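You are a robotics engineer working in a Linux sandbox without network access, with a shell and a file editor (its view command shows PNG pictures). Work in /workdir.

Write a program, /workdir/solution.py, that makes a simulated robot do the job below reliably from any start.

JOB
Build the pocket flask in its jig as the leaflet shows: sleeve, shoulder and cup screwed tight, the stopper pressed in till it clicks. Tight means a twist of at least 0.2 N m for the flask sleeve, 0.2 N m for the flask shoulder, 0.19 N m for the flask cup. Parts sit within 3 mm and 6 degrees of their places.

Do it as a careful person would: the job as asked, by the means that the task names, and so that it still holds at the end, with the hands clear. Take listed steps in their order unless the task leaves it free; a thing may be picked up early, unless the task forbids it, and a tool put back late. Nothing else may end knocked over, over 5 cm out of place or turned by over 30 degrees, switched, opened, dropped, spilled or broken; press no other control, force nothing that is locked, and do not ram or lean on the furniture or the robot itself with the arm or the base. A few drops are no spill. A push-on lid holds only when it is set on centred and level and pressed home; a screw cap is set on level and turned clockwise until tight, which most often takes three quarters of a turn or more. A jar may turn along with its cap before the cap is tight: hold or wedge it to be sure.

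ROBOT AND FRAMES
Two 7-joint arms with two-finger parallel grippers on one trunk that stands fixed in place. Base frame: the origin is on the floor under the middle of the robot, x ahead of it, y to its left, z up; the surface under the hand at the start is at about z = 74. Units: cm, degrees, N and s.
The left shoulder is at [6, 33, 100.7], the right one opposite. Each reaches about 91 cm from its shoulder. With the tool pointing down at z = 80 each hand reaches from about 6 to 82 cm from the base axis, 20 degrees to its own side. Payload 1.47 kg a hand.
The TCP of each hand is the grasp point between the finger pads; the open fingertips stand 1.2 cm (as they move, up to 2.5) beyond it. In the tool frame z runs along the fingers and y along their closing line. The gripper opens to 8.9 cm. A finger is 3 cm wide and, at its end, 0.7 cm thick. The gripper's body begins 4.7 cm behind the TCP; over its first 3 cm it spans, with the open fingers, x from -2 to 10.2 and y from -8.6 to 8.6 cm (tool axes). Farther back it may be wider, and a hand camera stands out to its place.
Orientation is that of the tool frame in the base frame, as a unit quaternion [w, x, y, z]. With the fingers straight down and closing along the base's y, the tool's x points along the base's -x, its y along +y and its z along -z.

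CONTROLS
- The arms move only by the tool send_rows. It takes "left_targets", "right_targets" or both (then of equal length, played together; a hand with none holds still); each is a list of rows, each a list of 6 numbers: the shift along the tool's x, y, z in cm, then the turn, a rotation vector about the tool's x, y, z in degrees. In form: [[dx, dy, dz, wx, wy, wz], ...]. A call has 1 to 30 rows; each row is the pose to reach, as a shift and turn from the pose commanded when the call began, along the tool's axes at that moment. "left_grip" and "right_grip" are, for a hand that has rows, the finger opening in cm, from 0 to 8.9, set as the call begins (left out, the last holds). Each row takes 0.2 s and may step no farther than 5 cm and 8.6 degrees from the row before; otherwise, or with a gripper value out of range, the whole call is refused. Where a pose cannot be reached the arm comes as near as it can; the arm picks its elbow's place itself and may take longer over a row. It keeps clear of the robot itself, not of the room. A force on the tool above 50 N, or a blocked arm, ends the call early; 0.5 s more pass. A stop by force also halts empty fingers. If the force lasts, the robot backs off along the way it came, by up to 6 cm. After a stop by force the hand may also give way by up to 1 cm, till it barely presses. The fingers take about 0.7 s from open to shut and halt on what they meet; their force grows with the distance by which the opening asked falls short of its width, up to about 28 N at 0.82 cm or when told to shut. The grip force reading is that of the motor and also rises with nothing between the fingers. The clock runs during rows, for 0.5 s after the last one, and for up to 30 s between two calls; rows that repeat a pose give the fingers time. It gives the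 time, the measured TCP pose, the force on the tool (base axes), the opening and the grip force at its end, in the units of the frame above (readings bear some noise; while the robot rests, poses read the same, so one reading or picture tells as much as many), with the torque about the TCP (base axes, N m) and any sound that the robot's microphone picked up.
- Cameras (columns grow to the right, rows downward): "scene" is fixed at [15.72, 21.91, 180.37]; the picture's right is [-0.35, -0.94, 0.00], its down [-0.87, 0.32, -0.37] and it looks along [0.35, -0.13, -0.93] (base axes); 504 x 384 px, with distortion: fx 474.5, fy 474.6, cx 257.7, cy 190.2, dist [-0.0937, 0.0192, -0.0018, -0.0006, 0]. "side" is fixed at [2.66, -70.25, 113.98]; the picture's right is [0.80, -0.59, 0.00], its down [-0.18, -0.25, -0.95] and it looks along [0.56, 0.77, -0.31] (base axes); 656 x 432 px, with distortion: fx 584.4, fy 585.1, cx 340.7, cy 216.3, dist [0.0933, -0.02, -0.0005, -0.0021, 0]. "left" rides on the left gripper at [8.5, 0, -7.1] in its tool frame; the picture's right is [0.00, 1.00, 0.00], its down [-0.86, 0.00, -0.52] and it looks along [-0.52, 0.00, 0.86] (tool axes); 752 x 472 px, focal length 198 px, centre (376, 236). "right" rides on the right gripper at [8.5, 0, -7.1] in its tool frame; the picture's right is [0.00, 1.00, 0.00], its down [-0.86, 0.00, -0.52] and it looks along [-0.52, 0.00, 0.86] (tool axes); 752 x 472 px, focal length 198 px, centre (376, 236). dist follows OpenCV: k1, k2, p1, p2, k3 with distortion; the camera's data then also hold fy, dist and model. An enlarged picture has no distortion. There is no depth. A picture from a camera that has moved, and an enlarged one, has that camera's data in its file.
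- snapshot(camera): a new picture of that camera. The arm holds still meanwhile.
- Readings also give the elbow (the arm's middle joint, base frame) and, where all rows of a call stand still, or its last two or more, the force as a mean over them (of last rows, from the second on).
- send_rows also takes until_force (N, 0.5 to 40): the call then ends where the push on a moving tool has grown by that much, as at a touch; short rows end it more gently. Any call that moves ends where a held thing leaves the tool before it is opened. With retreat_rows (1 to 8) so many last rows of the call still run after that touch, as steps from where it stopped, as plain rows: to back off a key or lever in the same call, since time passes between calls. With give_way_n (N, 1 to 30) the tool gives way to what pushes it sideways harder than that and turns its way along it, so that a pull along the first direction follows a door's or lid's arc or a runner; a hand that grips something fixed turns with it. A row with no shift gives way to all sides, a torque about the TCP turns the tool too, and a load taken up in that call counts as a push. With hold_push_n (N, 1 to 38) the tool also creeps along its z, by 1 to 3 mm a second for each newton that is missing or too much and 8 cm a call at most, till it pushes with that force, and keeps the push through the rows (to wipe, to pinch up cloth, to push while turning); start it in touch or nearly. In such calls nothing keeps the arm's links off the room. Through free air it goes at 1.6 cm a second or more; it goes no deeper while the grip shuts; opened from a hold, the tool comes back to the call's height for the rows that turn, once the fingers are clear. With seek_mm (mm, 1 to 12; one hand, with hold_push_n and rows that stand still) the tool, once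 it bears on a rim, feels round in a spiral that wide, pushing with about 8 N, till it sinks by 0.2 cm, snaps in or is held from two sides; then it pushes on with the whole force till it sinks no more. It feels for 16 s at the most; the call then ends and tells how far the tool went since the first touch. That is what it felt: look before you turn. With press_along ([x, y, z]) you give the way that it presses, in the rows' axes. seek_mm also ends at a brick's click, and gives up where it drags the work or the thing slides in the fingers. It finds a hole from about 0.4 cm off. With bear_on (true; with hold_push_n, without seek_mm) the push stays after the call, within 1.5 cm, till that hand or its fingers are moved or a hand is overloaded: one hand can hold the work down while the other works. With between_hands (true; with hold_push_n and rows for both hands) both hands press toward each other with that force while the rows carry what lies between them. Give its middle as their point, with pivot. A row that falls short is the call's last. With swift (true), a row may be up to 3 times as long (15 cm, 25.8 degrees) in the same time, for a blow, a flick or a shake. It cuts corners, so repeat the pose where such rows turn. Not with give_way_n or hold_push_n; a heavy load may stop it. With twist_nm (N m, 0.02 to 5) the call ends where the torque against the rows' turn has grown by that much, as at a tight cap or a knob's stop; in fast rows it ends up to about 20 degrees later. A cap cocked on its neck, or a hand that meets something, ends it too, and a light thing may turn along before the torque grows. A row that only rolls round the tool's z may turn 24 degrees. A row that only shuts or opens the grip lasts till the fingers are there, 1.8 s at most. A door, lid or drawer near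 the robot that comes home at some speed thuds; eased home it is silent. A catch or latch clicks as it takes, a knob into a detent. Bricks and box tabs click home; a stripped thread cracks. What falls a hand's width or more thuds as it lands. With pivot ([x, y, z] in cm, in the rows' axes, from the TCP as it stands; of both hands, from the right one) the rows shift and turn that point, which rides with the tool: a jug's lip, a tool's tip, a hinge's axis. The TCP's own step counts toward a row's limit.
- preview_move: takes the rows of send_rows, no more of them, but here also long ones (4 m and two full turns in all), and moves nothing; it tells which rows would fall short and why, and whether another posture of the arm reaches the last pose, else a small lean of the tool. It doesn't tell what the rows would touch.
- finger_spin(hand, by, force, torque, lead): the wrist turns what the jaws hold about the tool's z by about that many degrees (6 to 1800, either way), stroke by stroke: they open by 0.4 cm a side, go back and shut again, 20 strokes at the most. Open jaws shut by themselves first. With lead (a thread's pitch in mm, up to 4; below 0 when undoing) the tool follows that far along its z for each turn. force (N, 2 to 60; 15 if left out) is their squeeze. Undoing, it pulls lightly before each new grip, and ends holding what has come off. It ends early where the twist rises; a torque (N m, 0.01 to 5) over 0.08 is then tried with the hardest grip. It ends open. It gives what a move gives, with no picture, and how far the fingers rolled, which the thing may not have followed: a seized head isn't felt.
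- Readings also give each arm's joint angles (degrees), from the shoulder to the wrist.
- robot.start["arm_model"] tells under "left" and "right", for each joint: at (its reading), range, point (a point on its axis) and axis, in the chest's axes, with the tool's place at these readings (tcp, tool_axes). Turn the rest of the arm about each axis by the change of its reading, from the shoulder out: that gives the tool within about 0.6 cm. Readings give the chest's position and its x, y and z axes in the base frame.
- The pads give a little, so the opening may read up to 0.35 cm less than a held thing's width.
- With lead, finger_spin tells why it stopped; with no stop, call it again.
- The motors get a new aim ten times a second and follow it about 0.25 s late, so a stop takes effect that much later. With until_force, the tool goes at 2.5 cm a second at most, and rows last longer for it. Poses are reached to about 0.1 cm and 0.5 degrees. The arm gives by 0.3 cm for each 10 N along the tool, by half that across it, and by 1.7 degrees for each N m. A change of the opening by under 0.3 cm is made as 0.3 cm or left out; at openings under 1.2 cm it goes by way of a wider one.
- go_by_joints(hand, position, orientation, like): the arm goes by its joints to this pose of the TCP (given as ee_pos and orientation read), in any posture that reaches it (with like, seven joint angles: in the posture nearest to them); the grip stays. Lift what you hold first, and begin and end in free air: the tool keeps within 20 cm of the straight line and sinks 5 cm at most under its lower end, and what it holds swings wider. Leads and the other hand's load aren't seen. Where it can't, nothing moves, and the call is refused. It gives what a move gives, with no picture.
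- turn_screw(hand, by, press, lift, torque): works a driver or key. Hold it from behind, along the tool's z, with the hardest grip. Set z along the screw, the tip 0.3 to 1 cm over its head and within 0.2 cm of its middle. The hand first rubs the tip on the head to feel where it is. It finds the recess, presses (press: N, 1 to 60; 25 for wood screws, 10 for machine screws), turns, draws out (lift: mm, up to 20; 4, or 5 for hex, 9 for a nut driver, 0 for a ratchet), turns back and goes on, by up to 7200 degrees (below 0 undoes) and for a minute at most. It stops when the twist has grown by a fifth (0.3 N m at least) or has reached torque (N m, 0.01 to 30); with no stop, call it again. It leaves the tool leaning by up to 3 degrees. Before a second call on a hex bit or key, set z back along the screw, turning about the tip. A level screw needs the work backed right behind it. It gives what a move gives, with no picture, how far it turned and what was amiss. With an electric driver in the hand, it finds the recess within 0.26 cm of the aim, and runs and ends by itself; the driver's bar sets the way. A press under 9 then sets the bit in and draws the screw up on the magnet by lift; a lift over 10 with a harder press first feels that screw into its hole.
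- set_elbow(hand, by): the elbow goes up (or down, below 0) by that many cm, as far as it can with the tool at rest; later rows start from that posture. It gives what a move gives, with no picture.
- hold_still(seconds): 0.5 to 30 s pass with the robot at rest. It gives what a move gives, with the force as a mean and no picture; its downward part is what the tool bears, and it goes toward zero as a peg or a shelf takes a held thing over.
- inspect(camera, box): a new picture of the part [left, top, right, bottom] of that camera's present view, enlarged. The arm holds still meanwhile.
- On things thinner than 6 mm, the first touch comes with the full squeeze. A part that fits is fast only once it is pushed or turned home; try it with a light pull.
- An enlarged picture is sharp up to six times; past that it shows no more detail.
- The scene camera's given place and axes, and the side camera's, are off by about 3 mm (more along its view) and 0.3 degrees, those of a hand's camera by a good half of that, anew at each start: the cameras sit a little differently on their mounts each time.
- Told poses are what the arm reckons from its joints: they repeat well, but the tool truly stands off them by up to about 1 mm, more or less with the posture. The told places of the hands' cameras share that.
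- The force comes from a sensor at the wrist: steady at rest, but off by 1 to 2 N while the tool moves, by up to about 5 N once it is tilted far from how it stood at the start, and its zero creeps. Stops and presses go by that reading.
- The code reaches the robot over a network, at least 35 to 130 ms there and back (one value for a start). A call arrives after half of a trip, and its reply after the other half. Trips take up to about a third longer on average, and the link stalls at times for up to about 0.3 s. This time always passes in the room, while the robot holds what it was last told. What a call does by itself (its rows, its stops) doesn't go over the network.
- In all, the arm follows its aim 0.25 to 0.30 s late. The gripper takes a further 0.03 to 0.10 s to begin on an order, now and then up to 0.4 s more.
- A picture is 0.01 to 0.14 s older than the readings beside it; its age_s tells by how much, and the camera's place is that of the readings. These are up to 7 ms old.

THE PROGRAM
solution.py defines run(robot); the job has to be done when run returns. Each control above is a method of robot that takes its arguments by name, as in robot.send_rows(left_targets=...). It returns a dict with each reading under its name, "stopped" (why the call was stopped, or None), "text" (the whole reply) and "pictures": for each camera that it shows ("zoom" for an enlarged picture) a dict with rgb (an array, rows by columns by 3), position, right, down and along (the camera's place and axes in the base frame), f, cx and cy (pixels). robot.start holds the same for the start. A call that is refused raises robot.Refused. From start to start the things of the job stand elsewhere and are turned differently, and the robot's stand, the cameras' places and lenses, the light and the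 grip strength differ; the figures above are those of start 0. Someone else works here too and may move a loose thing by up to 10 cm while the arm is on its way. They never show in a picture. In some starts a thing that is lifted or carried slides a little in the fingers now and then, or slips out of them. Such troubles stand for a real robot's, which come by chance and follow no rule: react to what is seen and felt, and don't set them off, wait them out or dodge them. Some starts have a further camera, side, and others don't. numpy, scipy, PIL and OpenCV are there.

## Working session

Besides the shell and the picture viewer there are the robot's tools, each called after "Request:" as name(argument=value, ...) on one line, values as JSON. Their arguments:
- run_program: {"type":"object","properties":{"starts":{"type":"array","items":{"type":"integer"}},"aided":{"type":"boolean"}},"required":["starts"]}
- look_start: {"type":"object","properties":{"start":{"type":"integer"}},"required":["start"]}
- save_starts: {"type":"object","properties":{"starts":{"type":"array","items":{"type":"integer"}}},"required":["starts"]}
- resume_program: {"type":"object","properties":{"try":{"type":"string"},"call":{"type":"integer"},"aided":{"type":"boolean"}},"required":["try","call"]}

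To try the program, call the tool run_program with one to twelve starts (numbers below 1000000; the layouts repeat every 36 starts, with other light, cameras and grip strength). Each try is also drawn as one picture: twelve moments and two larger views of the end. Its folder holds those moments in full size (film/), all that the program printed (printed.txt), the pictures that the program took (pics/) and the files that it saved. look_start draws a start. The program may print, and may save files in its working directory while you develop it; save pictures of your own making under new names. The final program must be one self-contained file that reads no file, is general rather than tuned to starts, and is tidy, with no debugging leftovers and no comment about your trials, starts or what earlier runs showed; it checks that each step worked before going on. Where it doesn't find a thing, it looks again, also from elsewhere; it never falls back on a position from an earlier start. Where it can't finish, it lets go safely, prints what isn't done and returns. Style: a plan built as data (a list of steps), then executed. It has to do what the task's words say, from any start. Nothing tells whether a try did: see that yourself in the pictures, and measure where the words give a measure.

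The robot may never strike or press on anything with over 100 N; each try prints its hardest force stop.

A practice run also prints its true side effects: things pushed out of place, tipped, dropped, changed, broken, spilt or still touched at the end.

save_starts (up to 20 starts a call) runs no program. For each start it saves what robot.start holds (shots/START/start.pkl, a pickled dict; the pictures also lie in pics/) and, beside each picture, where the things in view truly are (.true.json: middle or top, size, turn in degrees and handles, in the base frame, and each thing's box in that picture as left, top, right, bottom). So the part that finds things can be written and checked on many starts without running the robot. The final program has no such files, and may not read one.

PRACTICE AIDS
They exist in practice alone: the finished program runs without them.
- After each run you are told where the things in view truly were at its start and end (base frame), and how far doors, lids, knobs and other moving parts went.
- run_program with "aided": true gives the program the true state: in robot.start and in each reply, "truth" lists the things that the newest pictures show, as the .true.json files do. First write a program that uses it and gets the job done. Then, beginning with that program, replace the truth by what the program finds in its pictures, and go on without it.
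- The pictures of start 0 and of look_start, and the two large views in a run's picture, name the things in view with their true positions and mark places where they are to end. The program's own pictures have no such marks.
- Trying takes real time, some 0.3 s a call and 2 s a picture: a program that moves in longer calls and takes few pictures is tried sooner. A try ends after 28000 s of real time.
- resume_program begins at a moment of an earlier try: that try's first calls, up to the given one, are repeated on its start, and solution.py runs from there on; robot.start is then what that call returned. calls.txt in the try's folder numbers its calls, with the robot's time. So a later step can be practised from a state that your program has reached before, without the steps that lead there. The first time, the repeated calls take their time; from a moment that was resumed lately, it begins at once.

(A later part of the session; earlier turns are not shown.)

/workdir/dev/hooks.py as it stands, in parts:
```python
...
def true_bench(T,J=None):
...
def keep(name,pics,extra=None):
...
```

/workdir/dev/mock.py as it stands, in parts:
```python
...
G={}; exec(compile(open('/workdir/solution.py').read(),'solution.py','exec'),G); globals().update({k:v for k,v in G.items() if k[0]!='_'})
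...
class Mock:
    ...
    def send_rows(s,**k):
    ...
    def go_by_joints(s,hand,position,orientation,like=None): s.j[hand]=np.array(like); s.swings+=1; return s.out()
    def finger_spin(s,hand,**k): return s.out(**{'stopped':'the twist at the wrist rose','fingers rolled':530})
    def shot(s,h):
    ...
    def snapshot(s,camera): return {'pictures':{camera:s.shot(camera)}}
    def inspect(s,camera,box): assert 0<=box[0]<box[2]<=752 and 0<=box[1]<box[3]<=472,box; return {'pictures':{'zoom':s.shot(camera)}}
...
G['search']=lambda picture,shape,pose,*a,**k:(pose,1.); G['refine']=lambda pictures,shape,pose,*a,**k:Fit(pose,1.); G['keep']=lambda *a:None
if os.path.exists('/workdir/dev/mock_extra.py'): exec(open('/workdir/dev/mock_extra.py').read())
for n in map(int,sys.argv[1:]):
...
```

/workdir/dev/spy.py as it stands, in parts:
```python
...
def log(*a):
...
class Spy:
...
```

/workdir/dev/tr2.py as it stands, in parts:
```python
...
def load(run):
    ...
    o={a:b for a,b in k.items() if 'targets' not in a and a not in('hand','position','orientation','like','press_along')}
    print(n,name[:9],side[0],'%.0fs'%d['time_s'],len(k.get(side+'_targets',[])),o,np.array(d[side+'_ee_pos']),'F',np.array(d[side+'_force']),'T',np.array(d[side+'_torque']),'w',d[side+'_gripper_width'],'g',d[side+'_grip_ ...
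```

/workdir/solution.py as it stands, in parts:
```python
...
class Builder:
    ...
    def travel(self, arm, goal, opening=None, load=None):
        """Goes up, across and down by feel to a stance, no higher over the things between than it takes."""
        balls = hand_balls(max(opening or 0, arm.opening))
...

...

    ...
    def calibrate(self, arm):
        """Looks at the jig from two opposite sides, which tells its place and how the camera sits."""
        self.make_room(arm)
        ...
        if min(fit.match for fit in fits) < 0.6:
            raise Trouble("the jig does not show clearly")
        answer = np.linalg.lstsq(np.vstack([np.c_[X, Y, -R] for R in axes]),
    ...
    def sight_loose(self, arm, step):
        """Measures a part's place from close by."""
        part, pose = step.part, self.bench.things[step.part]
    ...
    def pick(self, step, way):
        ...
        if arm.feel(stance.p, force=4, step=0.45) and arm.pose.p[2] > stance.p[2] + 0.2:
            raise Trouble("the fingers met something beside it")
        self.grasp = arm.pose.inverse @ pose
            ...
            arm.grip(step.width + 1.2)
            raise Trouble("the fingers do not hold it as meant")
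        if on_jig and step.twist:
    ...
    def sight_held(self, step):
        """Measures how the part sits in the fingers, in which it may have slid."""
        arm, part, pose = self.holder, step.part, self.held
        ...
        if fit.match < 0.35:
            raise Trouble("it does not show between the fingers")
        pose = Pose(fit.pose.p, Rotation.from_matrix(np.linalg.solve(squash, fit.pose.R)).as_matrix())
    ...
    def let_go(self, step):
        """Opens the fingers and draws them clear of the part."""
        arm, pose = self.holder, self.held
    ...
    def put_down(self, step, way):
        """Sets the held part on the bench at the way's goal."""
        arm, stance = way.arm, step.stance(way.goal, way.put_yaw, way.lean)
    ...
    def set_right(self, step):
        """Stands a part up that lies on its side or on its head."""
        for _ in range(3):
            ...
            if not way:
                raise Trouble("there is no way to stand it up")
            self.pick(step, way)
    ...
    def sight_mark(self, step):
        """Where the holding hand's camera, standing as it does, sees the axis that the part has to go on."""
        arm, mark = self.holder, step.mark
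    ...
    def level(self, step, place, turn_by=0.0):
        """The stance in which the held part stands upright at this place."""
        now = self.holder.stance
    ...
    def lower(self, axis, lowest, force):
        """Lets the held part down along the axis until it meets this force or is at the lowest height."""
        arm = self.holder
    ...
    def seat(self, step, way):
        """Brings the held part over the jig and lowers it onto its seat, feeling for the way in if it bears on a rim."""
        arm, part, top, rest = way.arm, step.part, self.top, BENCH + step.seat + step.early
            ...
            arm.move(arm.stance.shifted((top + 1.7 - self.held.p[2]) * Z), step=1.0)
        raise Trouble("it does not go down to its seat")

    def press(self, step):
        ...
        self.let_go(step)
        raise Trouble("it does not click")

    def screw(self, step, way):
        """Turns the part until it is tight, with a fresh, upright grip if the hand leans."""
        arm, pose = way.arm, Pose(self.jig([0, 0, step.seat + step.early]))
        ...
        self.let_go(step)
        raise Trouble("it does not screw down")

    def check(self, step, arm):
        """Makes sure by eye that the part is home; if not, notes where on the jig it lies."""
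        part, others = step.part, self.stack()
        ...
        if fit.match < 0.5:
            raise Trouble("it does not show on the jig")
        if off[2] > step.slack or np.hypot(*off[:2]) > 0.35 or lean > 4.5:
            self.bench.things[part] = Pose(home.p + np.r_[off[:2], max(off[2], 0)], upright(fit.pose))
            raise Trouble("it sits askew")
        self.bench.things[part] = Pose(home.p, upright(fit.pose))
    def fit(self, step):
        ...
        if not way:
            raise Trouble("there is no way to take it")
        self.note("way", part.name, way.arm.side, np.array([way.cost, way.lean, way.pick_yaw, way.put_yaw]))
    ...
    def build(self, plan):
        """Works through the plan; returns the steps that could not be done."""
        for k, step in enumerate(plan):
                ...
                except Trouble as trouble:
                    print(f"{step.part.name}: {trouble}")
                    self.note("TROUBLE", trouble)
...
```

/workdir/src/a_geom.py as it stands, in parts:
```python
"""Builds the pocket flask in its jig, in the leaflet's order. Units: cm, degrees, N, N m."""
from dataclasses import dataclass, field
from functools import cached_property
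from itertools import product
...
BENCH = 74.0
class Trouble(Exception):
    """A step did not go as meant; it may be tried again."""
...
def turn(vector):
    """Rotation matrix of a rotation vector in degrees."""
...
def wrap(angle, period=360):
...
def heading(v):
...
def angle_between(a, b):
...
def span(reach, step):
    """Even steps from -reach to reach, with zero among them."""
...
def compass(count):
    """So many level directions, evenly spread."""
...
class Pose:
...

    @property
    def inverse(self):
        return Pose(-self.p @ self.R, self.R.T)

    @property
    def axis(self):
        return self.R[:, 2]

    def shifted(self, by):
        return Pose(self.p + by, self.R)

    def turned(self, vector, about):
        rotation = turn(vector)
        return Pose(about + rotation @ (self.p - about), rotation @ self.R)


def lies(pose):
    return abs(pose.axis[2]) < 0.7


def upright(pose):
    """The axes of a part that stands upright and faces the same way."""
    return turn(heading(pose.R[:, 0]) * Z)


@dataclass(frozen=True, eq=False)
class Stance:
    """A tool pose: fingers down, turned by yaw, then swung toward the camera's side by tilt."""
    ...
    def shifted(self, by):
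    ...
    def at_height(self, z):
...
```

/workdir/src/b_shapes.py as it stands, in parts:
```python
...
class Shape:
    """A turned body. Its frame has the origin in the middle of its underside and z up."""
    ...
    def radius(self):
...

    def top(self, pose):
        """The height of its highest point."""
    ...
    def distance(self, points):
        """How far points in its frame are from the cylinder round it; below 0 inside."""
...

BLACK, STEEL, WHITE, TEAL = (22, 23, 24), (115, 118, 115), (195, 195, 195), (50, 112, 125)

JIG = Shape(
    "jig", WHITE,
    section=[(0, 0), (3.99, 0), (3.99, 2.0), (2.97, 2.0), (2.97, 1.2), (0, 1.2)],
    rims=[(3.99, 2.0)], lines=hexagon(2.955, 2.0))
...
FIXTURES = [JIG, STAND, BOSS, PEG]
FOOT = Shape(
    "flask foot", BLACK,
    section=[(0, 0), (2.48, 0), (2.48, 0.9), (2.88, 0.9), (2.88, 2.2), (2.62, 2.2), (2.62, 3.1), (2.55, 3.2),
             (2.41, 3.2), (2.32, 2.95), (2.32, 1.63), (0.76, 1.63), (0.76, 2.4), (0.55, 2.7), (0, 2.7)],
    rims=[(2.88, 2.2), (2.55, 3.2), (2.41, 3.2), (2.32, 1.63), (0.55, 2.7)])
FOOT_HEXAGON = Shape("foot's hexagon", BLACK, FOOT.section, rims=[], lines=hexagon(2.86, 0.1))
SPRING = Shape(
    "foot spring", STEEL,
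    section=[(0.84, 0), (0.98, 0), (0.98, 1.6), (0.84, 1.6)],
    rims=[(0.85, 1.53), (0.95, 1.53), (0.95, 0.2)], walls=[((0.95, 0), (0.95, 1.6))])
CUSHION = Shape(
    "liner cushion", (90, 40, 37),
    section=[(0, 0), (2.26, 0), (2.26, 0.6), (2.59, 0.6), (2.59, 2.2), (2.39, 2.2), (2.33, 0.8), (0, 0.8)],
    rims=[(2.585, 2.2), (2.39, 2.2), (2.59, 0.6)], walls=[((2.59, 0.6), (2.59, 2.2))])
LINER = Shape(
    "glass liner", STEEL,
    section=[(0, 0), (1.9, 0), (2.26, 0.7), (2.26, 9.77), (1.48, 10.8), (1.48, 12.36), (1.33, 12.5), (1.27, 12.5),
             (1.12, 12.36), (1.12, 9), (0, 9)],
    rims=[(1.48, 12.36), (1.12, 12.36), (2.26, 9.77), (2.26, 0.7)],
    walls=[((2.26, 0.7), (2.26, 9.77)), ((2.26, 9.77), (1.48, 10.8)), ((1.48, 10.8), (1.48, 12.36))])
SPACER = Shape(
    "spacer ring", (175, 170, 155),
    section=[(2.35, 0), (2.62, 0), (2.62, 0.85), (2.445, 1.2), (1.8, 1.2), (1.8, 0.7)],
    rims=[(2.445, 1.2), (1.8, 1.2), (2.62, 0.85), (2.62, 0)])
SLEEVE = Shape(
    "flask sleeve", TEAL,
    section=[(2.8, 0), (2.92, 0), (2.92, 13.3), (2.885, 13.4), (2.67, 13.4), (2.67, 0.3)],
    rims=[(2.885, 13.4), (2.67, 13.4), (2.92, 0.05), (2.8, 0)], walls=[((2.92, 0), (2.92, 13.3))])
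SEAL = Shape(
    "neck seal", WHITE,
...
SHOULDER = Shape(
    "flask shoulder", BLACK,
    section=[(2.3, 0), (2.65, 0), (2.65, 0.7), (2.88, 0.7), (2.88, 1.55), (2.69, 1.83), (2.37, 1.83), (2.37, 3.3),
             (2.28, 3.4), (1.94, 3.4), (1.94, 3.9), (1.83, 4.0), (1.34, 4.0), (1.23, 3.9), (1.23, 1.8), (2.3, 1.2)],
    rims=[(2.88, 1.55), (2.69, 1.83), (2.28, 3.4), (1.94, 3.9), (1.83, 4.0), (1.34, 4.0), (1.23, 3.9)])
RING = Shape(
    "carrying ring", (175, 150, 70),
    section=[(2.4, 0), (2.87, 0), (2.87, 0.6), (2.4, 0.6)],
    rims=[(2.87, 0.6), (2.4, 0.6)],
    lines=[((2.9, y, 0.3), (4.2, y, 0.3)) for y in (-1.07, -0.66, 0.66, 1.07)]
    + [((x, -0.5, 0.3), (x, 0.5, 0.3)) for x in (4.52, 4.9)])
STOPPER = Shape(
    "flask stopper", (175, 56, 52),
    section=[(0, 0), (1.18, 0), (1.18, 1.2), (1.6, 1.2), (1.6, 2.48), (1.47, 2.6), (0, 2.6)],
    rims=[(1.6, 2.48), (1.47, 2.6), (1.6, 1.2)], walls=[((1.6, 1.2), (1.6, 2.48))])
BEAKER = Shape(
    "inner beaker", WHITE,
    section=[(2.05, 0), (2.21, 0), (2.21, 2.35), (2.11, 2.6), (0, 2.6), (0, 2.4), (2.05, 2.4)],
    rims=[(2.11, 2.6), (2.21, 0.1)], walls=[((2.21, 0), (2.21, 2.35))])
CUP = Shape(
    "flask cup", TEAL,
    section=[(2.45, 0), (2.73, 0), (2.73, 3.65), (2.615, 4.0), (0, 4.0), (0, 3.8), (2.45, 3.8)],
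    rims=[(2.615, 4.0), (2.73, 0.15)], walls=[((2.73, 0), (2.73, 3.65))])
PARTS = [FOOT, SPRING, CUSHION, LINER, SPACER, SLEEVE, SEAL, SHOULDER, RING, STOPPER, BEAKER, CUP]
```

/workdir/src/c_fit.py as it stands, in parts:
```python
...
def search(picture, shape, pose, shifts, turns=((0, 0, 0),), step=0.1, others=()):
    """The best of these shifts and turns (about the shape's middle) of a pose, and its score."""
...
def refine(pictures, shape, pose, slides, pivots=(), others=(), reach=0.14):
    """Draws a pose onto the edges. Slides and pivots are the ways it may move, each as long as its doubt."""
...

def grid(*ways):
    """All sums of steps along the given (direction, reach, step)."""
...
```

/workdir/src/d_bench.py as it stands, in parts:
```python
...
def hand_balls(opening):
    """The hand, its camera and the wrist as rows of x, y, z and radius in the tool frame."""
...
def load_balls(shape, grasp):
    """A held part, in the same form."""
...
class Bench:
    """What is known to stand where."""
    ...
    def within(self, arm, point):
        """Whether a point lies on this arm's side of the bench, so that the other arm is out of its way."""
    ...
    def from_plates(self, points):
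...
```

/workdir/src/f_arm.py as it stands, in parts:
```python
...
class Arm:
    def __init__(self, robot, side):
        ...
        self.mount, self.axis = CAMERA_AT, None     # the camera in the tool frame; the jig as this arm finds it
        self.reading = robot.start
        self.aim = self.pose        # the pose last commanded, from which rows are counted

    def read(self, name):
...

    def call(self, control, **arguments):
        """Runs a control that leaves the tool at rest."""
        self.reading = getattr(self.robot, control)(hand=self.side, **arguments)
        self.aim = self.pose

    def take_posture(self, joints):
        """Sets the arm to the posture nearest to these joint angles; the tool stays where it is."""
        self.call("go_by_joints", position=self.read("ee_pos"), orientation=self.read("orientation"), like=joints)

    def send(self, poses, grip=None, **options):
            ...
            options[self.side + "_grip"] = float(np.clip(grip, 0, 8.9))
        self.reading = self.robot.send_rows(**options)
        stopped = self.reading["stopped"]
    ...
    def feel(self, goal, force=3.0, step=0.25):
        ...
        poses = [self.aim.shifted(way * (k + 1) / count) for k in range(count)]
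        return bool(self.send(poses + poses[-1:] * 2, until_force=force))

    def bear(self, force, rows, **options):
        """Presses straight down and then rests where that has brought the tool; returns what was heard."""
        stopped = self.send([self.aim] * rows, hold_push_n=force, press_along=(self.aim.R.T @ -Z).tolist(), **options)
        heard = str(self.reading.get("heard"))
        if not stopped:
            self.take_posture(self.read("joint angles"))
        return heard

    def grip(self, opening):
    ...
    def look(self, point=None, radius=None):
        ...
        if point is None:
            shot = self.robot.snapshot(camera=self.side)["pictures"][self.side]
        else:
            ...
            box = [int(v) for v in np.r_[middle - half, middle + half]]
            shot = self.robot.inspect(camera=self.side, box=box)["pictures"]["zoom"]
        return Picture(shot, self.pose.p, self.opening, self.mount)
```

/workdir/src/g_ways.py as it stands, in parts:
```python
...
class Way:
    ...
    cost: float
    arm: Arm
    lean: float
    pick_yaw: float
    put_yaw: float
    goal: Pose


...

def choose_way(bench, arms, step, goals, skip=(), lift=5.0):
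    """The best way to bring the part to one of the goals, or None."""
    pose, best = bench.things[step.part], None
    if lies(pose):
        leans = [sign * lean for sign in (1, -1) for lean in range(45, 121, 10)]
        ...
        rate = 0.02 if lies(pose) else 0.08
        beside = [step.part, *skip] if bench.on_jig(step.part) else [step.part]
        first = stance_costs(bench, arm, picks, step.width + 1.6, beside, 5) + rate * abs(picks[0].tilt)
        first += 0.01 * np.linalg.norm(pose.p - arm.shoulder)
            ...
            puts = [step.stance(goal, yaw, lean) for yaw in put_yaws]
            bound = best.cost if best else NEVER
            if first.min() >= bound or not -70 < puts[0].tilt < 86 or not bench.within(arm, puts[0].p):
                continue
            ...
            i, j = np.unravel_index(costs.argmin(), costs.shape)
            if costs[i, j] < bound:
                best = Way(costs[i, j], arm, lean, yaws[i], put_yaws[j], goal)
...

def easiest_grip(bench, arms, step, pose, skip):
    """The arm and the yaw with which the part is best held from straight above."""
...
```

```bash
cd /workdir && python3 - <<'EOF'
def sub(p,*pairs):
    s=open(p).read()
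    for a,b in pairs:
        assert s.count(a)==1,(p,s.count(a),a)
        s=s.replace(a,b)
    open(p,'w').write(s)
def between(p,a,b,new):
    s=open(p).read(); i=s.index(a); j=s.index(b,i) if b else len(s)
    open(p,'w').write(s[:i]+new+s[j:])
open('dev/ed.py','w').write('''def sub(p,*pairs):
    p='/workdir/src/'+p; s=open(p).read()
    for a,b in pairs:
        assert s.count(a)==1,(p,s.count(a),a)
        s=s.replace(a,b)
    open(p,'w').write(s)
def between(p,a,b,new):
    p='/workdir/src/'+p; s=open(p).read(); i=s.index(a); j=s.index(b,i) if b else len(s)
    open(p,'w').write(s[:i]+new+s[j:])
''')
sub('src/a_geom.py',('from dataclasses import dataclass, field\n','from contextlib import suppress\nfrom dataclasses import dataclass, field, replace\n'))
sub('src/b_shapes.py',
 ('BLACK, STEEL, WHITE, TEAL = (22, 23, 24), (115, 118, 115), (195, 195, 195), (50, 112, 125)','BLACK, WHITE, TEAL = (26, 29, 30), (175, 181, 188), (50, 106, 122)'),
 ('"foot spring", STEEL','"foot spring", (95, 108, 110)'),('"glass liner", STEEL','"glass liner", (143, 144, 148)'),
 ('(90, 40, 37)','(78, 37, 35)'),('(175, 170, 155)','(166, 166, 156)'),('(175, 150, 70)','(180, 157, 79)'),('(175, 56, 52)','(165, 60, 57)'),
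 ('SEAL = Shape(','''SLEEVE_END = Shape("sleeve's end", TEAL, SLEEVE.section, rims=[(2.9, 13.38)], walls=[((2.92, 9), (2.92, 13.3))])
SLEEVE_THREAD = Shape("thread in the sleeve's top", TEAL, SLEEVE.section, rims=[(2.62, 12.8)])
SEAL = Shape('''))
sub('src/c_fit.py',('''def grid(*ways):''','''def find_askew(picture, shape, pose, others=()):
    """Fits a shape that is near a pose, but may lean or stand higher or lower."""
    leans = np.r_[[0 * Z], 8 * compass(8), 16 * compass(8), 24 * compass(8)]
    guess, _ = search(picture, shape, pose, grid((X, 1.5, 0.15), (Y, 1.5, 0.15), (Z, 0.8, 0.2)), leans, 0.17, others)
    return refine([picture], shape, guess, [X, Y, Z], [5 * X, 5 * Y, 3 * Z], others)


def grid(*ways):'''))
sub('src/d_bench.py',('''    @property
    def middle(self):
        return self.things[JIG].p[1] if JIG in self.things else 0.0

    def on_jig(self, shape):
        return shape in self.things and np.linalg.norm((self.things[shape].p - self.things[JIG].p)[:2]) < 2.5
''','''    @property
    def middle(self):
        return self.things[JIG].p[1] if JIG in self.things else 0.0

    @property
    def stack(self):
        """The jig and what stands on it."""
        return [shape for shape in self.things if self.on_jig(shape)]

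    @property
    def top(self):
        return max(shape.top(self.things[shape]) for shape in self.stack)

    def on_jig(self, shape):
        return shape in self.things and np.linalg.norm((self.things[shape].p - self.things[JIG].p)[:2]) < 2.5

    def having(self, things):
        """The bench as it would be with these things at these poses."""
        return replace(self, things={**self.things, **things})

    def near(self, point, without):
        """The parts that could hide what is at this point."""
        return [(shape, pose) for shape, pose in self.things.items() if shape in PARTS and shape is not without
                and shape.distance(pose.inverse(point)) < 8]
'''))
sub('src/f_arm.py',('''    def call(self, control, **arguments):
        """Runs a control that leaves the tool at rest."""
        self.reading = getattr(self.robot, control)(hand=self.side, **arguments)
        self.aim = self.pose
''','''    def ask(self, control, **arguments):
        try:
            reply = getattr(self.robot, control)(**arguments)
        except self.robot.Refused as refusal:
            raise Trouble(str(refusal)) from None
        self.heard += str(reply.get("heard") or "")
        return reply

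    def call(self, control, **arguments):
        """Runs a control that leaves the tool at rest."""
        self.reading = self.ask(control, hand=self.side, **arguments)
        self.aim = self.pose
'''),
('''        self.call("go_by_joints", position''','''        with suppress(Trouble):
            self.call("go_by_joints", position'''),
('self.reading = self.robot.send_rows(**options)','self.reading = self.ask("send_rows", **options)'),
('        self.reading = robot.start\n','        self.reading, self.heard = robot.start, ""\n'),
('''has brought the tool; returns what was heard."""
        stopped = self.send([self.aim] * rows, hold_push_n=force, press_along=(self.aim.R.T @ -Z).tolist(), **options)
        heard = str(self.reading.get("heard"))
        if not stopped:
            self.take_posture(self.read("joint angles"))
        return heard
''','''has brought the tool."""
        if not self.send([self.aim] * rows, hold_push_n=force, press_along=(self.aim.R.T @ -Z).tolist(), **options):
            self.take_posture(self.read("joint angles"))
'''),
('self.robot.snapshot(camera=self.side)','self.ask("snapshot", camera=self.side)'),
('self.robot.inspect(camera=self.side, box=box)','self.ask("inspect", camera=self.side, box=box)'))
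sub('src/g_ways.py',
('''def choose_way(bench, arms, step, goals, skip=(), lift=5.0):
    """The best way to bring the part to one of the goals, or None."""
    pose, best = bench.things[step.part], None
''','''def choose_way(bench, arms, step, goals, skip=(), lift=5.0):
    """The best way to bring the part to one of the goals; it costs NEVER if there is none."""
    pose, best = bench.things[step.part], Way(NEVER)
'''),
('''    arm: Arm
    lean: float
    pick_yaw: float
    put_yaw: float
    goal: Pose
''','''    arm: Arm = None
    lean: float = 0.0
    pick_yaw: float = 0.0
    put_yaw: float = 0.0
    goal: Pose = None
'''),
('''        beside = [step.part, *skip] if bench.on_jig(step.part) else [step.part]
''','''        beside = bench.stack if bench.on_jig(step.part) else [step.part]
'''),
('''            bound = best.cost if best else NEVER
            if first.min() >= bound or''','''            if first.min() >= best.cost or'''),
('if costs[i, j] < bound:','if costs[i, j] < best.cost:'))
between('src/g_ways.py','def easiest_grip',None,'''def way_home(bench, arms, step):
    goal = Pose(bench.things[JIG]([0, 0, step.seat]))
    return choose_way(bench, arms, step, [goal], bench.stack, bench.top + 1.7 - goal.p[2])


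def easiest(bench, arms, stances, opening, skip=(), extra=0.0):
    """The cost, the arm and the stance that are the least trouble."""
    costs = np.array([stance_costs(bench, arm, stances, opening, skip, 0) + extra
                      + NEVER * (not bench.within(arm, stances[0].p)) for arm in arms])
    i, j = np.unravel_index(costs.argmin(), costs.shape)
    return costs[i, j], arms[i], stances[j]


def easiest_view(bench, arms, point, side=None):
    """The same for a look at a point from above, with the camera toward the given side of it."""
    views = list(product(range(0, 360, 15), (0, -15), (7, 11)))
    extra = np.array([abs(tilt) / 15 + (above - 7) / 4 + (side is not None and (wrap(yaw + 180 - heading(side)) / 20) ** 2)
                      for yaw, tilt, above in views])
    return easiest(bench, arms, [Stance(point + above * Z, yaw, tilt) for yaw, tilt, above in views], 8.9, extra=extra)


def free_spots(bench, arms, part, here, radius):
    """A few bare places near here, within easy reach, where a part may be put that takes up this radius."""
    jig = bench.things[JIG].p
    places = jig + grid((X, 19, 2), (Y, 42, 2))
    free = np.min([shape.distance(pose.inverse(places + Z)) for shape, pose in bench.things.items() if shape is not part]
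                  + [bench.from_plates(places[None])[0], np.linalg.norm(places - jig, axis=1) - 11,
                     bench.wall - 10 - places[:, 1]], axis=0)
    reach = np.min([np.linalg.norm((places - arm.shoulder)[:, :2], axis=1) for arm in arms], axis=0)
    cost = (np.maximum(radius + 3 - free, 0) + 0.03 * np.linalg.norm(places - here, axis=1)
            + 0.3 * np.maximum(np.abs(reach - 50) - 7, 0) + NEVER * (free < radius + 0.7))
    spots = []
    for k in np.argsort(cost):
        if len(spots) < 5 and all(np.linalg.norm(places[k] - spot) > 7 for spot in spots):
            spots.append(places[k])
    return spots


def laid(part, spot, axes):
    return Pose(spot + part.radius * Z - axes[:, 2] * part.height / 2, axes)


def way_to_right(bench, arms, step):
    """A way to stand a part up on the bench, else to lay it so that it can be stood up next."""
    part, here = step.part, step.part.middle(bench.things[step.part])
    way = choose_way(bench, arms, step, [Pose(spot) for spot in free_spots(bench, arms, part, here, part.radius)])
    if way.cost < 5:
        return way
    goals = []
    for spot in free_spots(bench, arms, part, here, np.hypot(part.radius, part.height / 2)):
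        arm = min(arms, key=lambda arm: np.linalg.norm(arm.shoulder - spot))
        goals.append(laid(part, spot, turn((heading(spot - arm.shoulder) - 55 * arm.sign) * Z) @ turn(90 * Y)))
    other = choose_way(bench, arms, step, goals)
    return other if other.cost + 3 < way.cost else way


def way_aside(bench, later, arms, step):
    """A way to move a part now, if it would be much harder to take where it is once the bench is as later."""
    part, direct = step.part, way_home(later, arms, step)
    if direct.cost < 4:
        return Way(NEVER)
    goals = [Pose(spot, upright(bench.things[part]))
             for spot in free_spots(bench, arms, part, bench.things[part].p, part.radius)]
    way = choose_way(bench, arms, step, [goal for goal in goals if way_home(later.having({part: goal}), arms, step).cost < 4])
    return way if way.cost + 2 < direct.cost else Way(NEVER)


def way_back(bench, arm, step, pose):
    """A way to set a part that is held at this pose down on the bench, upright or lying as it is."""
    part, now, ways = step.part, arm.stance, []
    lean = now.tilt - step.stance(pose, now.yaw, 0).tilt
    for spot in free_spots(bench, [arm], part, pose.p, np.hypot(part.radius, part.height / 2 * lies(pose))):
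        goal = laid(part, spot, turn(heading(pose.axis) * Z) @ turn(90 * Y)) if lies(pose) else Pose(spot)
        cost, _, stance = easiest(bench, [arm], [step.stance(goal, yaw, lean) for yaw in yaws_for(goal, lean)], step.width + 1.2)
        ways.append(Way(cost, arm, lean, now.yaw, stance.yaw, goal))
    return min(ways, key=lambda way: way.cost)


''')
EOF
cat > src/h_work.py <<'EOF'
# ---------------------------------------------------------------- the work

PITCH = 3.5                 # of the threads, mm
SQUEEZE = 0.9               # by how much less than a part's width the fingers shut
LEAST_TWIST = 0.3           # what has to do if the fingers slip before a part's own twist is reached
TRIES = 8


class Builder:
    def __init__(self, robot):
        self.robot = robot
        self.arms = [Arm(robot, "left"), Arm(robot, "right")]
        self.bench = Bench()
        self.trusted = False    # whether the loose parts are thought to be where the bench has them
        self.surveys = 0
        self.doubted = []       # parts and the places at which a close look did not find them
        self.built = []         # the parts that are home
        self.holder = None      # the arm that holds a part
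        self.load = None        # that part's step
        self.grasp = None       # its pose in the tool frame

    @property
    def jig(self):
        return self.bench.things[JIG]

    @property
    def held(self):
        return self.holder.pose @ self.grasp

    def stack(self, without=None):
        return [(shape, self.bench.things[shape]) for shape in [JIG] + self.built if shape is not without]

    # -------- getting about

    def travel(self, arm, goal, opening=None):
        """Goes up, across and down by feel to a stance, no higher over the things between than it takes."""
        balls = hand_balls(max(opening or 0, arm.opening))
        if arm is self.holder:
            balls = np.r_[balls, load_balls(self.load.part, self.grasp)]

        def room(stances, doubt=0):
            return self.bench.room([stance.pose for stance in stances], balls, doubt=doubt).min()

        start, goal, routes = arm.stance, arm.unwound(goal), []
        limit = max(STRETCH - 1, *(np.linalg.norm(arm.posture(end.pose)[0]) for end in (start, goal)))
        at_ends = min(1.5, room([start, goal]) - 0.1)
        between = min(1.5, room([start.at_height(125), goal.at_height(125)]) - 0.1)
        for height in max(start.p[2], goal.p[2]) + np.arange(0, 40, 1.5):
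            stops = [start.at_height(height), goal.at_height(height)]
            if max(abs(start.tilt), abs(goal.tilt)) > 20 and abs(goal.yaw - start.yaw) > 30:
                stops[1:1] = [Stance(stop.p, stop.yaw) for stop in stops]   # it turns with the fingers down
            up, across, down = ([arm.drawn_in(stance, limit) for stance in leg] for leg in
                                (arm.line(stops[0]), arm.line(*stops[1:], start=stops[0]), arm.line(goal, start=stops[-1])))
            lack = max(at_ends - room(up + down), 0) + max(between - room(across, doubt=10), 0)
            routes.append((lack, up + across, down if height > goal.p[2] + 0.1 else []))
            if not lack or height > 120:
                break
        lack, over, down = min(routes, key=lambda route: route[0])
        arm.follow(over, opening, ease=True, **({"until_force": 5} if lack else {}))
        arm.follow(down, until_force=5)

    def park(self, arm):
        y = max(arm.sign * self.bench.middle + 33, 27) * arm.sign
        stance = Stance(np.array([46, y, 103.0]), 180 - 90 * arm.sign)
        if np.linalg.norm(arm.pose.p - stance.p) > 1:
            self.travel(arm, stance)

    def go(self, arm, stance, opening):
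        """Brings one hand to a stance, with the other one out of its way."""
        for other in self.arms:
            if other is not arm:
                self.park(other)
        self.travel(arm, stance, opening)

    # -------- looking round

    def look_round(self):
        """Pictures of the whole bench from above, half of them by each hand, from other places each time."""
        shift, pictures = (0, 3, -3)[self.surveys % 3], []
        self.surveys += 1
        for arm, (outer, inner) in zip(self.arms, ((28, 4), (-26, 0))):
            for x, y in ((42, outer), (54, outer), (66, outer), (66, inner), (54, inner), (42, inner)):
                stance = Stance(np.array([x + shift, y - arm.sign * abs(shift), 101.0]), 180 + 90 * arm.sign, 31)
                self.go(arm, arm.drawn_in(stance, STRETCH - 1), 8.9)
                pictures.append(arm.look())
        return pictures

    def survey(self, wanted):
        """Finds the loose parts, and makes sure of the two that may stand in the hand's way."""
        known = {shape: pose for shape, pose in self.bench.things.items() if shape in FIXTURES + self.built}
        self.bench = read_bench(self.look_round(), known, wanted, self.doubted)
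        self.arms[0].outermost = self.bench.wall - 13.5
        for part in (LINER, SLEEVE, wanted):
            if part not in self.bench.things:
                raise Trouble(f"the {part.name} does not show")
        if SLEEVE not in self.built:
            self.sight_sleeve()
        if LINER not in self.built:
            pose = self.bench.things[LINER]
            _, arm, stance = easiest_view(self.bench, self.arms, np.r_[LINER.middle(pose)[:2], LINER.top(pose)])
            self.go(arm, stance, 8.9)
            self.sight_loose(arm, LINER)
        self.trusted = True

    def doubt(self, part):
        self.doubted.append((part, part.middle(self.bench.things[part])))
        return Trouble(f"the {part.name} is not where it was seen")

    def sight_sleeve(self):
        """Tells the sleeve's top from its bottom by the thread that shows inside."""
        pose = self.bench.things[SLEEVE]
        ends = [(easiest_view(self.bench, self.arms, end([0, 0, SLEEVE.height]), end.axis if lies(end) else None), end)
                for end in (pose, SLEEVE.flipped(pose)) if end.axis[2] > -0.7]
        for (cost, arm, stance), end in sorted(ends, key=lambda entry: entry[0][0]):
            if cost >= NEVER:
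                break
            self.go(arm, stance, 8.9)
            picture = arm.look(end([0, 0, SLEEVE.height]), 4.5)
            guess, _ = search(picture, SLEEVE_END, end, grid((X, 1.2, 0.1), (Y, 1.2, 0.1)), span(4, 2)[:, None] * Z)
            fit = refine([picture], SLEEVE_END, guess, [X, Y, 0.1 * Z], [3 * Z])
            _, thread = search(picture, SLEEVE_THREAD, fit.pose, grid((fit.pose.axis, 0.3, 0.02)), step=0.05)
            self.note("end", round(cost, 1), round(fit.match, 2), round(thread, 2))
            if fit.match > 0.45 and abs(thread - 0.24) > 0.07:
                self.bench.things[SLEEVE] = end if thread > 0.24 else SLEEVE.flipped(end)
                return
        raise self.doubt(SLEEVE)

    def calibrate(self, arm):
        """Looks at the jig from two opposite sides, which tells its place and how the camera sits."""
        fits, axes = [], []
        for side in (90, 270):
            stance = Stance(self.jig([0, 0, 11]), heading(self.jig.p - arm.shoulder) + side)
            self.go(arm, arm.drawn_in(stance, STRETCH - 1), 7)
            picture = arm.look(self.jig([0, 0, 2]), 5)
            guess, _ = search(picture, JIG, self.jig, grid((X, 1.0, 0.1), (Y, 1.0, 0.1)), span(6, 2)[:, None] * Z)
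            fits.append(refine([picture], JIG, guess, [X, Y, Z], [3 * Z]))
            axes.append(picture.tool.R)
        if min(fit.match for fit in fits) < 0.6:
            del self.bench.things[JIG]
            raise Trouble("the jig does not show clearly")
        answer = np.linalg.lstsq(np.vstack([np.c_[X, Y, -R] for R in axes]),
                                 np.concatenate([fit.pose.p - BENCH * Z for fit in fits]), rcond=None)[0]
        arm.mount = arm.mount + answer[2:]
        arm.axis = np.r_[answer[:2], BENCH]
        self.bench.things[JIG] = Pose(arm.axis, fits[-1].pose.R)

    # -------- taking a part

    def sight_loose(self, arm, part):
        """Measures a part's place from close by."""
        pose = self.bench.things[part]
        picture = arm.look(part.middle(pose), np.hypot(part.radius, part.height / 2) + 1.5)
        others, level = self.bench.near(part.middle(pose), without=part), [(X, 1.2, 0.1), (Y, 1.2, 0.1)]
        if lies(pose):
            side = np.cross(pose.axis, Z)
            guess, _ = search(picture, part, pose, grid(*level, (Z, 0.4, 0.4)), grid((Z, 6, 2), (side, 5, 5)), others=others)
            fit = refine([picture], part, guess, [X, Y, 0.2 * Z], [3 * Z, side], others)
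        else:
            guess, _ = search(picture, part, pose, grid(*level), grid((Z, 6 * (part is RING), 2)), others=others)
            fit = refine([picture], part, guess, [X, Y], [3 * Z], others)
            if fit.match < 0.55:
                fit = find_askew(picture, part, pose, others)
        if fit.match < 0.55:
            raise self.doubt(part)
        self.bench.things[part] = fit.pose

    def pick(self, step, way):
        arm, part, pose = way.arm, step.part, self.bench.things[step.part]
        top, yaw, on_jig = part.top(pose), way.pick_yaw, self.bench.on_jig(part)
        self.note("way", part.name, way.arm.side, np.array([way.cost, way.lean, way.pick_yaw, way.put_yaw]), way.goal.p)
        self.go(arm, step.stance(pose, yaw, way.lean).at_height(top + 4.5), step.width + 1.6)
        if not on_jig:
            self.sight_loose(arm, part)
            pose = self.bench.things[part]
        stance = step.stance(pose, yaw + wrap(heading(pose.axis) - yaw, 180) * lies(pose), way.lean)
        arm.move(stance.at_height(top + 3))
        if arm.feel(stance.p, force=4, step=0.45) and arm.pose.p[2] > stance.p[2] + 0.2:
            raise Trouble("the fingers met something beside it")
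        self.grasp = arm.pose.inverse @ pose
        self.grasp = self.grasp.shifted(-(self.grasp([0, 0, step.hold])[1] + step.offset) * Y)
        arm.grip(step.width - SQUEEZE)
        self.note("grip", arm.opening, arm.read("grip_force"), arm.force)
        if abs(arm.opening - step.width) > 0.4 and not step.soft:
            arm.grip(step.width + 1.2)
            raise Trouble("the fingers do not hold it as meant")
        if on_jig and step.twist:
            arm.call("finger_spin", by=-720, force=25, lead=-PITCH)
        self.holder, self.load, arm.heard = arm, step, ""
        del self.bench.things[part]
        arm.move(arm.stance.shifted(3 * Z), step=1.0)

    def sight_held(self):
        """Measures how the part sits in the fingers, in which it may have slid."""
        arm, step, part, pose = self.holder, self.load, self.load.part, self.held
        picture = arm.look(part.middle(pose), np.hypot(part.radius, part.height / 2) + 1)
        across = arm.pose.R[:, 1]
        ahead = np.cross(across, pose.axis)
        squash = np.eye(3) - np.outer(across, across) * step.soft * (1 - (arm.opening + 0.05) / step.width)
        pose = Pose(pose.p, squash @ pose.R)
        turns = [3 * pose.axis] * (step.way_round is not None)
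        fit = refine([picture], part, pose, [0.05 * ahead, 0.1 * across, 0.02 * pose.axis], turns)
        if fit.match < 0.7:
            guess, _ = search(picture, part, pose.shifted(-0.4 * pose.axis), grid((ahead, 1.0, 0.1), (pose.axis, 1.2, 0.1)),
                              span(18, 3)[:, None] * across)
            slid = refine([picture], part, guess, [ahead, 0.1 * across, pose.axis], [5 * across] + turns)
            fit = slid if slid.match > max(0.5, fit.match + 0.15) else fit
        if fit.match < 0.35:
            raise Trouble("it does not show between the fingers")
        pose = Pose(fit.pose.p, Rotation.from_matrix(np.linalg.solve(squash, fit.pose.R)).as_matrix())
        if part is FOOT:
            guess, _ = search(picture, FOOT_HEXAGON, pose, grid((Z, 0.15, 0.05)), span(30, 1)[:, None] * pose.axis, 0.05)
            pose = Pose(pose.p, refine([picture], FOOT_HEXAGON, guess, 0.1 * np.eye(3), [3 * pose.axis], reach=0.08).pose.R)
        self.grasp = arm.pose.inverse @ pose

    def let_go(self):
        """Opens the fingers and draws them clear of the part."""
        arm, step, pose = self.holder, self.load, self.held
        arm.grip(step.width + 1.2)
        self.holder, self.bench.things[step.part] = None, pose
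        if abs(arm.stance.tilt) > 35:
            arm.move(arm.stance.shifted(2 * Z - 4 * arm.aim.axis), step=2)
        else:
            arm.move(arm.drawn_in(arm.stance.at_height(step.part.top(pose) + 4.5), STRETCH + 0.3), step=1.5)

    def level(self, place, turn_by=0.0):
        """The stance in which the held part stands upright at this place."""
        now = self.holder.stance
        lean = np.degrees(np.arcsin(self.held.axis @ turn(now.yaw * Z) @ -X))
        stance = Stance(np.zeros(3), now.yaw + turn_by, now.tilt + lean)
        return stance.shifted(place - stance.pose.R @ self.grasp.p)

    def put_down(self, way):
        """Sets the held part on the bench at the way's goal."""
        arm, step, goal = way.arm, self.load, way.goal
        stance = step.stance(goal, way.put_yaw, way.lean)
        self.travel(arm, stance.shifted(4 * Z))
        with suppress(Trouble):
            self.sight_held()
        if not lies(goal):
            stance = self.level(goal.p)
        arm.move(stance.shifted(3 * Z), step=1.5)
        arm.feel(stance.p - (0 if step.soft else 0.6) * Z, step=0.2)
        self.let_go()
        self.bench.things[step.part] = Pose(goal.p, goal.R if lies(goal) else upright(self.bench.things[step.part]))

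    def set_right(self, step):
        """Stands a part up that lies on its side or on its head."""
        if step.wall:
            step = replace(step, wall=0.0, soft=True)
        for _ in range(3):
            if self.bench.things[step.part].axis[2] > 0.7:
                return
            way = way_to_right(self.bench, self.arms, step)
            if not way.arm:
                break
            self.pick(step, way)
            self.put_down(way)
        raise Trouble("there is no way to stand it up")

    def bring_within_reach(self, steps):
        """Moves aside those parts that would be hard to take once the ones before them stand on the jig."""
        for k, step in enumerate(steps):
            if step.part in self.bench.things and self.bench.things[step.part].axis[2] > 0.7:
                later = self.bench.having({before.part: Pose(self.jig([0, 0, before.seat])) for before in steps[:k]})
                way = way_aside(self.bench, later, self.arms, step)
                if way.arm:
                    self.pick(step, way)
                    self.put_down(way)

    # -------- fitting a part

    def sight_mark(self):
        """Where the holding hand's camera, standing as it does, sees the axis that the part has to go on."""
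        arm, mark = self.holder, self.load.mark
        pose = Pose(np.r_[arm.axis[:2], self.bench.things[mark].p[2]], self.bench.things[mark].R)
        picture = arm.look(pose([0, 0, mark.height]), mark.radius + 1)
        others = self.stack(mark) + [(self.load.part, self.held)]
        guess, _ = search(picture, mark, pose, grid((X, 0.25, 0.05), (Y, 0.25, 0.05)), step=0.05, others=others)
        fit = refine([picture], mark, guess, [0.2 * X, 0.2 * Y], others=others, reach=0.08)
        return (fit.pose.p if fit.match > 0.45 else arm.axis)[:2]

    def lower(self, axis, lowest, force):
        """Lets the held part down along the axis until it meets this force or is at the lowest height."""
        arm = self.holder
        for height in [*np.arange(self.held.p[2] - 4, lowest + 1.5, -4.0), lowest]:
            if arm.feel(np.r_[axis, height] - arm.pose.R @ self.grasp.p, force, step=0.2 if height == lowest else 0.3):
                return

    def seat(self, step, way):
        """Brings the held part over the jig and lowers it onto its seat, feeling for the way in if it bears on a rim."""
        arm, part, top, rest = way.arm, step.part, self.bench.top, BENCH + step.seat + step.early
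        over = step.stance(Pose(np.r_[arm.axis[:2], top + 1.7]), way.put_yaw, way.lean)
        for _ in range(3):
            self.travel(arm, arm.drawn_in(aside(over), STRETCH))
            self.sight_held()
            axis = self.sight_mark()
            facing = heading(self.held.R[:, 0])
            turn_by = (wrap(heading(self.jig.R[:, 0]) - facing, 60) if part is FOOT
                       else 0 if step.way_round is None else wrap(step.way_round - facing))
            stance = self.level(np.r_[axis, top + 0.6], turn_by)
            arm.move(stance.shifted(1.1 * Z), stance, step=1.5)
            lowest = rest if part is SPRING or step.soft else rest - 0.4
            self.lower(axis, lowest, force=3)
            self.note("put", self.held.p - arm.axis, arm.force)
            if self.held.p[2] > rest + 0.2 and not step.soft:
                self.lower(axis, lowest, force=9)
                self.note("firm", self.held.p - arm.axis, arm.force)
            if self.held.p[2] > rest + 0.25 and not step.soft:
                arm.bear(8, rows=5, seek_mm=3)
                self.note("seek", self.held.p - arm.axis, arm.force, arm.reading["stopped"])
            if self.held.p[2] < rest + 0.3 or step.soft:
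                return
            arm.move(arm.stance.shifted((top + 1.7 - self.held.p[2]) * Z), step=1.0)
        raise Trouble("it does not go down to its seat")

    def press(self):
        arm = self.holder
        for force in (24, 30, 36):
            arm.bear(force, rows=10)
            self.note("press", force, self.held.p - arm.axis, arm.force, arm.heard)
            if "click" in arm.heard or "snap" in arm.heard:
                return
        self.let_go()
        raise Trouble("it does not click")

    def screw(self, step):
        """Turns the part until it is tight, with a fresh, upright grip if the hand leans."""
        arm, pose = self.holder, Pose(self.jig([0, 0, step.seat + step.early]))
        if abs(arm.stance.tilt) > 2.5:
            self.let_go()
            _, arm, stance = easiest(self.bench, self.arms, [step.stance(pose, yaw, 0) for yaw in yaws_for(pose, 0)],
                                     step.width + 1.6, self.bench.stack)
            stance = stance.shifted(arm.axis - self.jig.p)
            self.go(arm, arm.drawn_in(stance.at_height(self.bench.top + 3), STRETCH + 0.3), step.width + 1.6)
            arm.feel(stance.p, force=4, step=0.45)
            self.holder, self.grasp = arm, arm.pose.inverse @ pose
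        rolled = 0
        for twist in (step.twist, step.twist, LEAST_TWIST, LEAST_TWIST):
            arm.call("finger_spin", by=720, force=25, torque=twist, lead=PITCH)
            rolled += arm.reading["fingers rolled"]
            self.note("spin", self.held.p - arm.axis, rolled, arm.reading["stopped"], arm.force, arm.reading.get("heard"))
            if "twist" in str(arm.reading["stopped"]) and rolled > 400:
                return
        self.let_go()
        raise Trouble("it does not screw down")

    def sight_on_jig(self, step, arm=None):
        """The part's pose on the jig, counted from its home, or None; the arm, if given, stands ready to look."""
        part, others = step.part, self.stack()
        for side in ([None] if arm else []) + [Y, -Y]:
            if side is not None:
                point = self.jig([0, 0, max(step.seat + part.height, self.bench.top - BENCH)])
                _, arm, stance = easiest_view(self.bench, self.arms, point, side)
                self.go(arm, stance, 8.9)
            home = Pose(arm.axis + step.seat * Z, turn((step.way_round or 0) * Z))
            picture = arm.look(home([0, 0, part.height]), part.radius + 2)
            shifts = grid((X, 0.3, 0.05), (Y, 0.3, 0.05), (Z, 0.45, 0.15)) + 0.3 * Z
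            guess, _ = search(picture, part, home, shifts, step=0.05, others=others)
            fit = refine([picture], part, guess, [X, Y, Z], [5 * X, 5 * Y, 3 * Z], others)
            if fit.match < 0.75:
                askew = find_askew(picture, part, home.shifted(0.6 * Z), others)
                fit = askew if askew.match > fit.match + 0.1 else fit
            off = part.middle(fit.pose) - part.middle(home)
            self.note("check", off, round(angle_between(fit.pose.axis, Z), 1), round(fit.match, 2))
            if fit.match > 0.6 and off[2] > -0.3:
                return Pose(off, fit.pose.R)
        return None

    def check(self, step, arm):
        """Makes sure by eye that the part is home; if not, notes where on the jig it lies."""
        found = self.sight_on_jig(step, arm)
        self.peek(step, "after")
        home, fastened = self.jig([0, 0, step.seat]), step.twist or step.pressed
        if not found and not fastened:
            del self.bench.things[step.part]
            raise Trouble("it does not show on the jig")
        if found and (found.p[2] > step.slack or np.hypot(*found.p[:2]) > 0.35 or angle_between(found.axis, Z) > 4.5):
            self.bench.things[step.part] = Pose(home + found.p, upright(found))
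            raise Trouble("it sits askew")
        self.bench.things[step.part] = Pose(home, turn((step.way_round or 0) * Z))

    # -------- the steps

    def fit(self, steps):
        """One try at the first of these steps, from wherever its part is now."""
        step = steps[0]
        if not self.bench.on_jig(step.part):
            if not self.trusted or step.part not in self.bench.things:
                self.survey(step.part)
            for arm in self.arms[::-1]:
                if arm.axis is None:
                    self.calibrate(arm)
            self.set_right(step)
            self.bring_within_reach(steps if step.part.long else steps[:1])
        way = way_home(self.bench, self.arms, step)
        if not way.arm:
            raise Trouble("there is no way to take it")
        self.pick(step, way)
        self.seat(step, way)
        if step.pressed:
            self.press()
        if step.twist:
            self.screw(step)
        arm = self.holder
        self.let_go()
        self.check(step, arm)
        self.built.append(step.part)

    def free_hands(self):
        """Sets down what a hand still holds."""
        arm, step = self.holder, self.load
        if arm and (step.soft or arm.opening > step.width - 0.6):
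            self.put_down(way_back(self.bench, arm, step, self.held))
        self.holder = None

    def recover(self, step):
        """After a trouble: frees the hands, and looks whether a part that was lost lies on the jig."""
        lost = self.load is step and (self.holder or step.part not in self.bench.things)
        self.free_hands()
        found = lost and self.sight_on_jig(step)
        if found:
            self.bench.things[step.part] = Pose(self.jig([0, 0, step.seat]) + found.p, upright(found))
        self.trusted = self.trusted and self.bench.on_jig(step.part)

    def build(self, plan):
        """Works through the plan; returns the steps that could not be done."""
        for k, step in enumerate(plan):
            for attempt in range(TRIES):
                try:
                    if attempt:
                        self.recover(step)
                    self.fit(plan[k:])
                    print(f"{step.part.name}: done")
                    break
                except Trouble as trouble:
                    print(f"{step.part.name}: {trouble}")
                    self.note("TROUBLE", step.part.name, trouble)
            else:
                return plan[k:]
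        return []

    def stand_back(self):
        """Leaves the hands empty and clear of the work."""
        for _ in range(2):
            with suppress(Trouble):
                self.free_hands()
                for arm in self.arms:
                    self.park(arm)


PLAN = [
    Step(FOOT, JIG, seat=1.2, hold=1.1),
    Step(SPRING, FOOT, seat=2.8, hold=1.0, early=0.65, slack=0.6),
    Step(CUSHION, FOOT, seat=4.0, hold=1.1, wall=0.75),
    Step(LINER, CUSHION, seat=4.85, hold=8.4),
    Step(SPACER, LINER, seat=14.7, hold=0.2),
    Step(SLEEVE, JIG, seat=3.4, hold=11.4, early=0.55, twist=0.5),
    Step(SEAL, SLEEVE, seat=16.75, hold=0.2, early=0.05, soft=True),
    Step(SHOULDER, SLEEVE, seat=16.1, hold=0.85, early=0.55, twist=0.5),
    Step(RING, SHOULDER, seat=17.9, hold=0.1, way_round=-90),
    Step(STOPPER, SHOULDER, seat=18.9, hold=1.4, early=0.1, pressed=True),
    Step(BEAKER, RING, seat=19.45, hold=1.0),
    Step(CUP, RING, seat=18.5, hold=0.9, early=0.55, twist=0.4),
]


def run(robot):
    builder = Builder(robot)
    left = builder.build(PLAN)
    builder.stand_back()
    print("Not done: " + ", ".join(step.part.name for step in left) if left else "The flask is built.")
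EOF
python3 - <<'EOF'
import sys; sys.path.insert(0,'/workdir/dev')
from ed import *
sub('b_shapes.py',('''    def top(self, pose):''','''    def flipped(self, pose):
        """The pose turned end for end."""
        return pose @ Pose(self.height * Z, turn(180 * Y))

    def top(self, pose):'''))
EOF
cat > dev/e8.py <<'EOF'
survey_note=lambda c,things:_found.append('%s %.2f'%(c.shape.name.split()[-1][:5],c.scores.max()))
_found=[]; _read=read_bench
def read_bench(pics,known,wanted=None,doubted=()):
    keep('survey%03d'%_spy[0].n,pics,dict(_spy[0].truth)); _found.clear(); b=_read(pics,known,wanted,doubted); J=b.things[JIG].p
    log('SURVEY',J[:2],'wall %.1f rack %.1f leaflet %.1f'%(b.wall-J[1],b.rack-J[1],b.leaflet-J[0]),*_found)
    log('   ',*['%s%s%s'%(S.name.split()[-1][:5],S.middle(p).round(1),'' if p.axis[2]>.7 else p.axis.round(1)) for S,p in b.things.items() if S in PARTS and S not in known])
    return b
_run=run
def run(robot):
    _spy[0]=Spy(robot); _run(_spy[0]); log('END')
EOF
cat > dev/mock_extra.py <<'EOF'
def _rb(pics,known,wanted=None,doubted=()):
    b=true_bench(dict(m.T)); b.things.update(known); return b
G['_read']=_rb
EOF
dev/build.sh dev/e8.py; cd dev; python3 mock.py 0 23 33; cat /tmp/mock/log.txt | grep -v "fit k\|TRUTH\|put\|grip\|check" | head -50
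```

```text
flask foot: done
foot spring: done
liner cushion: done
glass liner: done
spacer ring: done
flask sleeve: done
neck seal: done
flask shoulder: done
carrying ring: done
flask stopper: done
inner beaker: done
flask cup: done
The flask is built.
0 calls 198 rows 1773 swings 7 18s      END
flask foot: done
foot spring: done
liner cushion: done
glass liner: done
spacer ring: done
flask sleeve: done
neck seal: done
flask shoulder: done
carrying ring: done
flask stopper: done
inner beaker: done
flask cup: done
The flask is built.
23 calls 224 rows 2016 swings 1 32s      END
flask foot: done
foot spring: done
liner cushion: done
glass liner: done
spacer ring: done
flask sleeve: done
neck seal: done
flask shoulder: done
carrying ring: done
flask stopper: done
inner beaker: done
flask cup: done
The flask is built.
33 calls 226 rows 2128 swings 4 23s      END
SURVEY [66.45 -1.  ] wall 54.0 rack -49.0 leaflet 21.0
    foot[49.1  2.3 75.6] sprin[ 60.1 -21.7  74.8] cushi[53.  13.6 75.1] liner[73.1  5.6 76.3][-0.8 -0.6  0. ] ring[73.5 27.1 74.6] sleev[61.1 30.1 76.9][0.7 0.7 0. ] seal[76.4  6.  74.4] shoul[ 61.9 -15.4  76. ] ring[ 72.5 -24.6  76.2] stopp[ 57.  -35.1  75.3] beake[ 71.  -10.3  75.3] cup[ 47.6 -23.2  76. ]
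 [40 0s] end 0.0 1.0 1.0
 [54 0s] way flask foot left [ 0.6  0.  40.  40. ] [66.45 -1.   75.2 ]
 [71 0s] way foot spring right [  0.614   0.    230.    230.   ] [66.45 -1.   76.8 ]
 [88 0s] way liner cushion left [ 0.574  0.    30.    30.   ] [66.45 -1.   78.  ]
 [106 0s] way glass liner left [   8.359  -65.    -146.     210.   ] [50.45  5.   74.  ]
 [120 0s] way glass liner right [  0.913   0.    100.    100.   ] [66.45 -1.   78.85]
 [138 0s] way spacer ring left [  2.008   8.    120.    120.   ] [66.45 -1.   88.7 ]
 [155 0s] way flask sleeve left [  2.544  75.    224.    260.   ] [60.45 19.   74.  ]
 [168 0s] way flask sleeve left [  3.024  15.    130.    130.   ] [66.45 -1.   77.4 ]
 [190 0s] spin [-0.   -0.    3.95] 530 the twist at the wrist rose [0. 0. 0.] None
 [194 0s] way neck seal left [  3.201  15.    170.    170.   ] [66.45 -1.   90.75]
 [211 0s] way flask shoulder right [  1.924   8.    250.    250.   ] [66.45 -1.   90.1 ]
 [230 0s] spin [-0.   -0.   16.65] 530 the twist at the wrist rose [0. 0. 0.] None
 [234 0s] way carrying ring right [  1.995   8.    240.    240.   ] [66.45 -1.   91.9 ]
 [250 0s] way flask stopper right [  1.885   8.    250.    240.   ] [66.45 -1.   92.9 ]
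 [264 0s] press 24 [ 0.  -0.  18.6] [0. 0. 0.] snap
 [268 0s] way inner beaker right [ 2.333 -8.    90.    70.   ] [66.45 -1.   93.45]
 [284 0s] way flask cup right [  1.969   8.    310.    220.   ] [66.45 -1.   92.5 ]
 [303 0s] spin [-0.   -0.   19.05] 530 the twist at the wrist rose [0. 0. 0.] None
END
```

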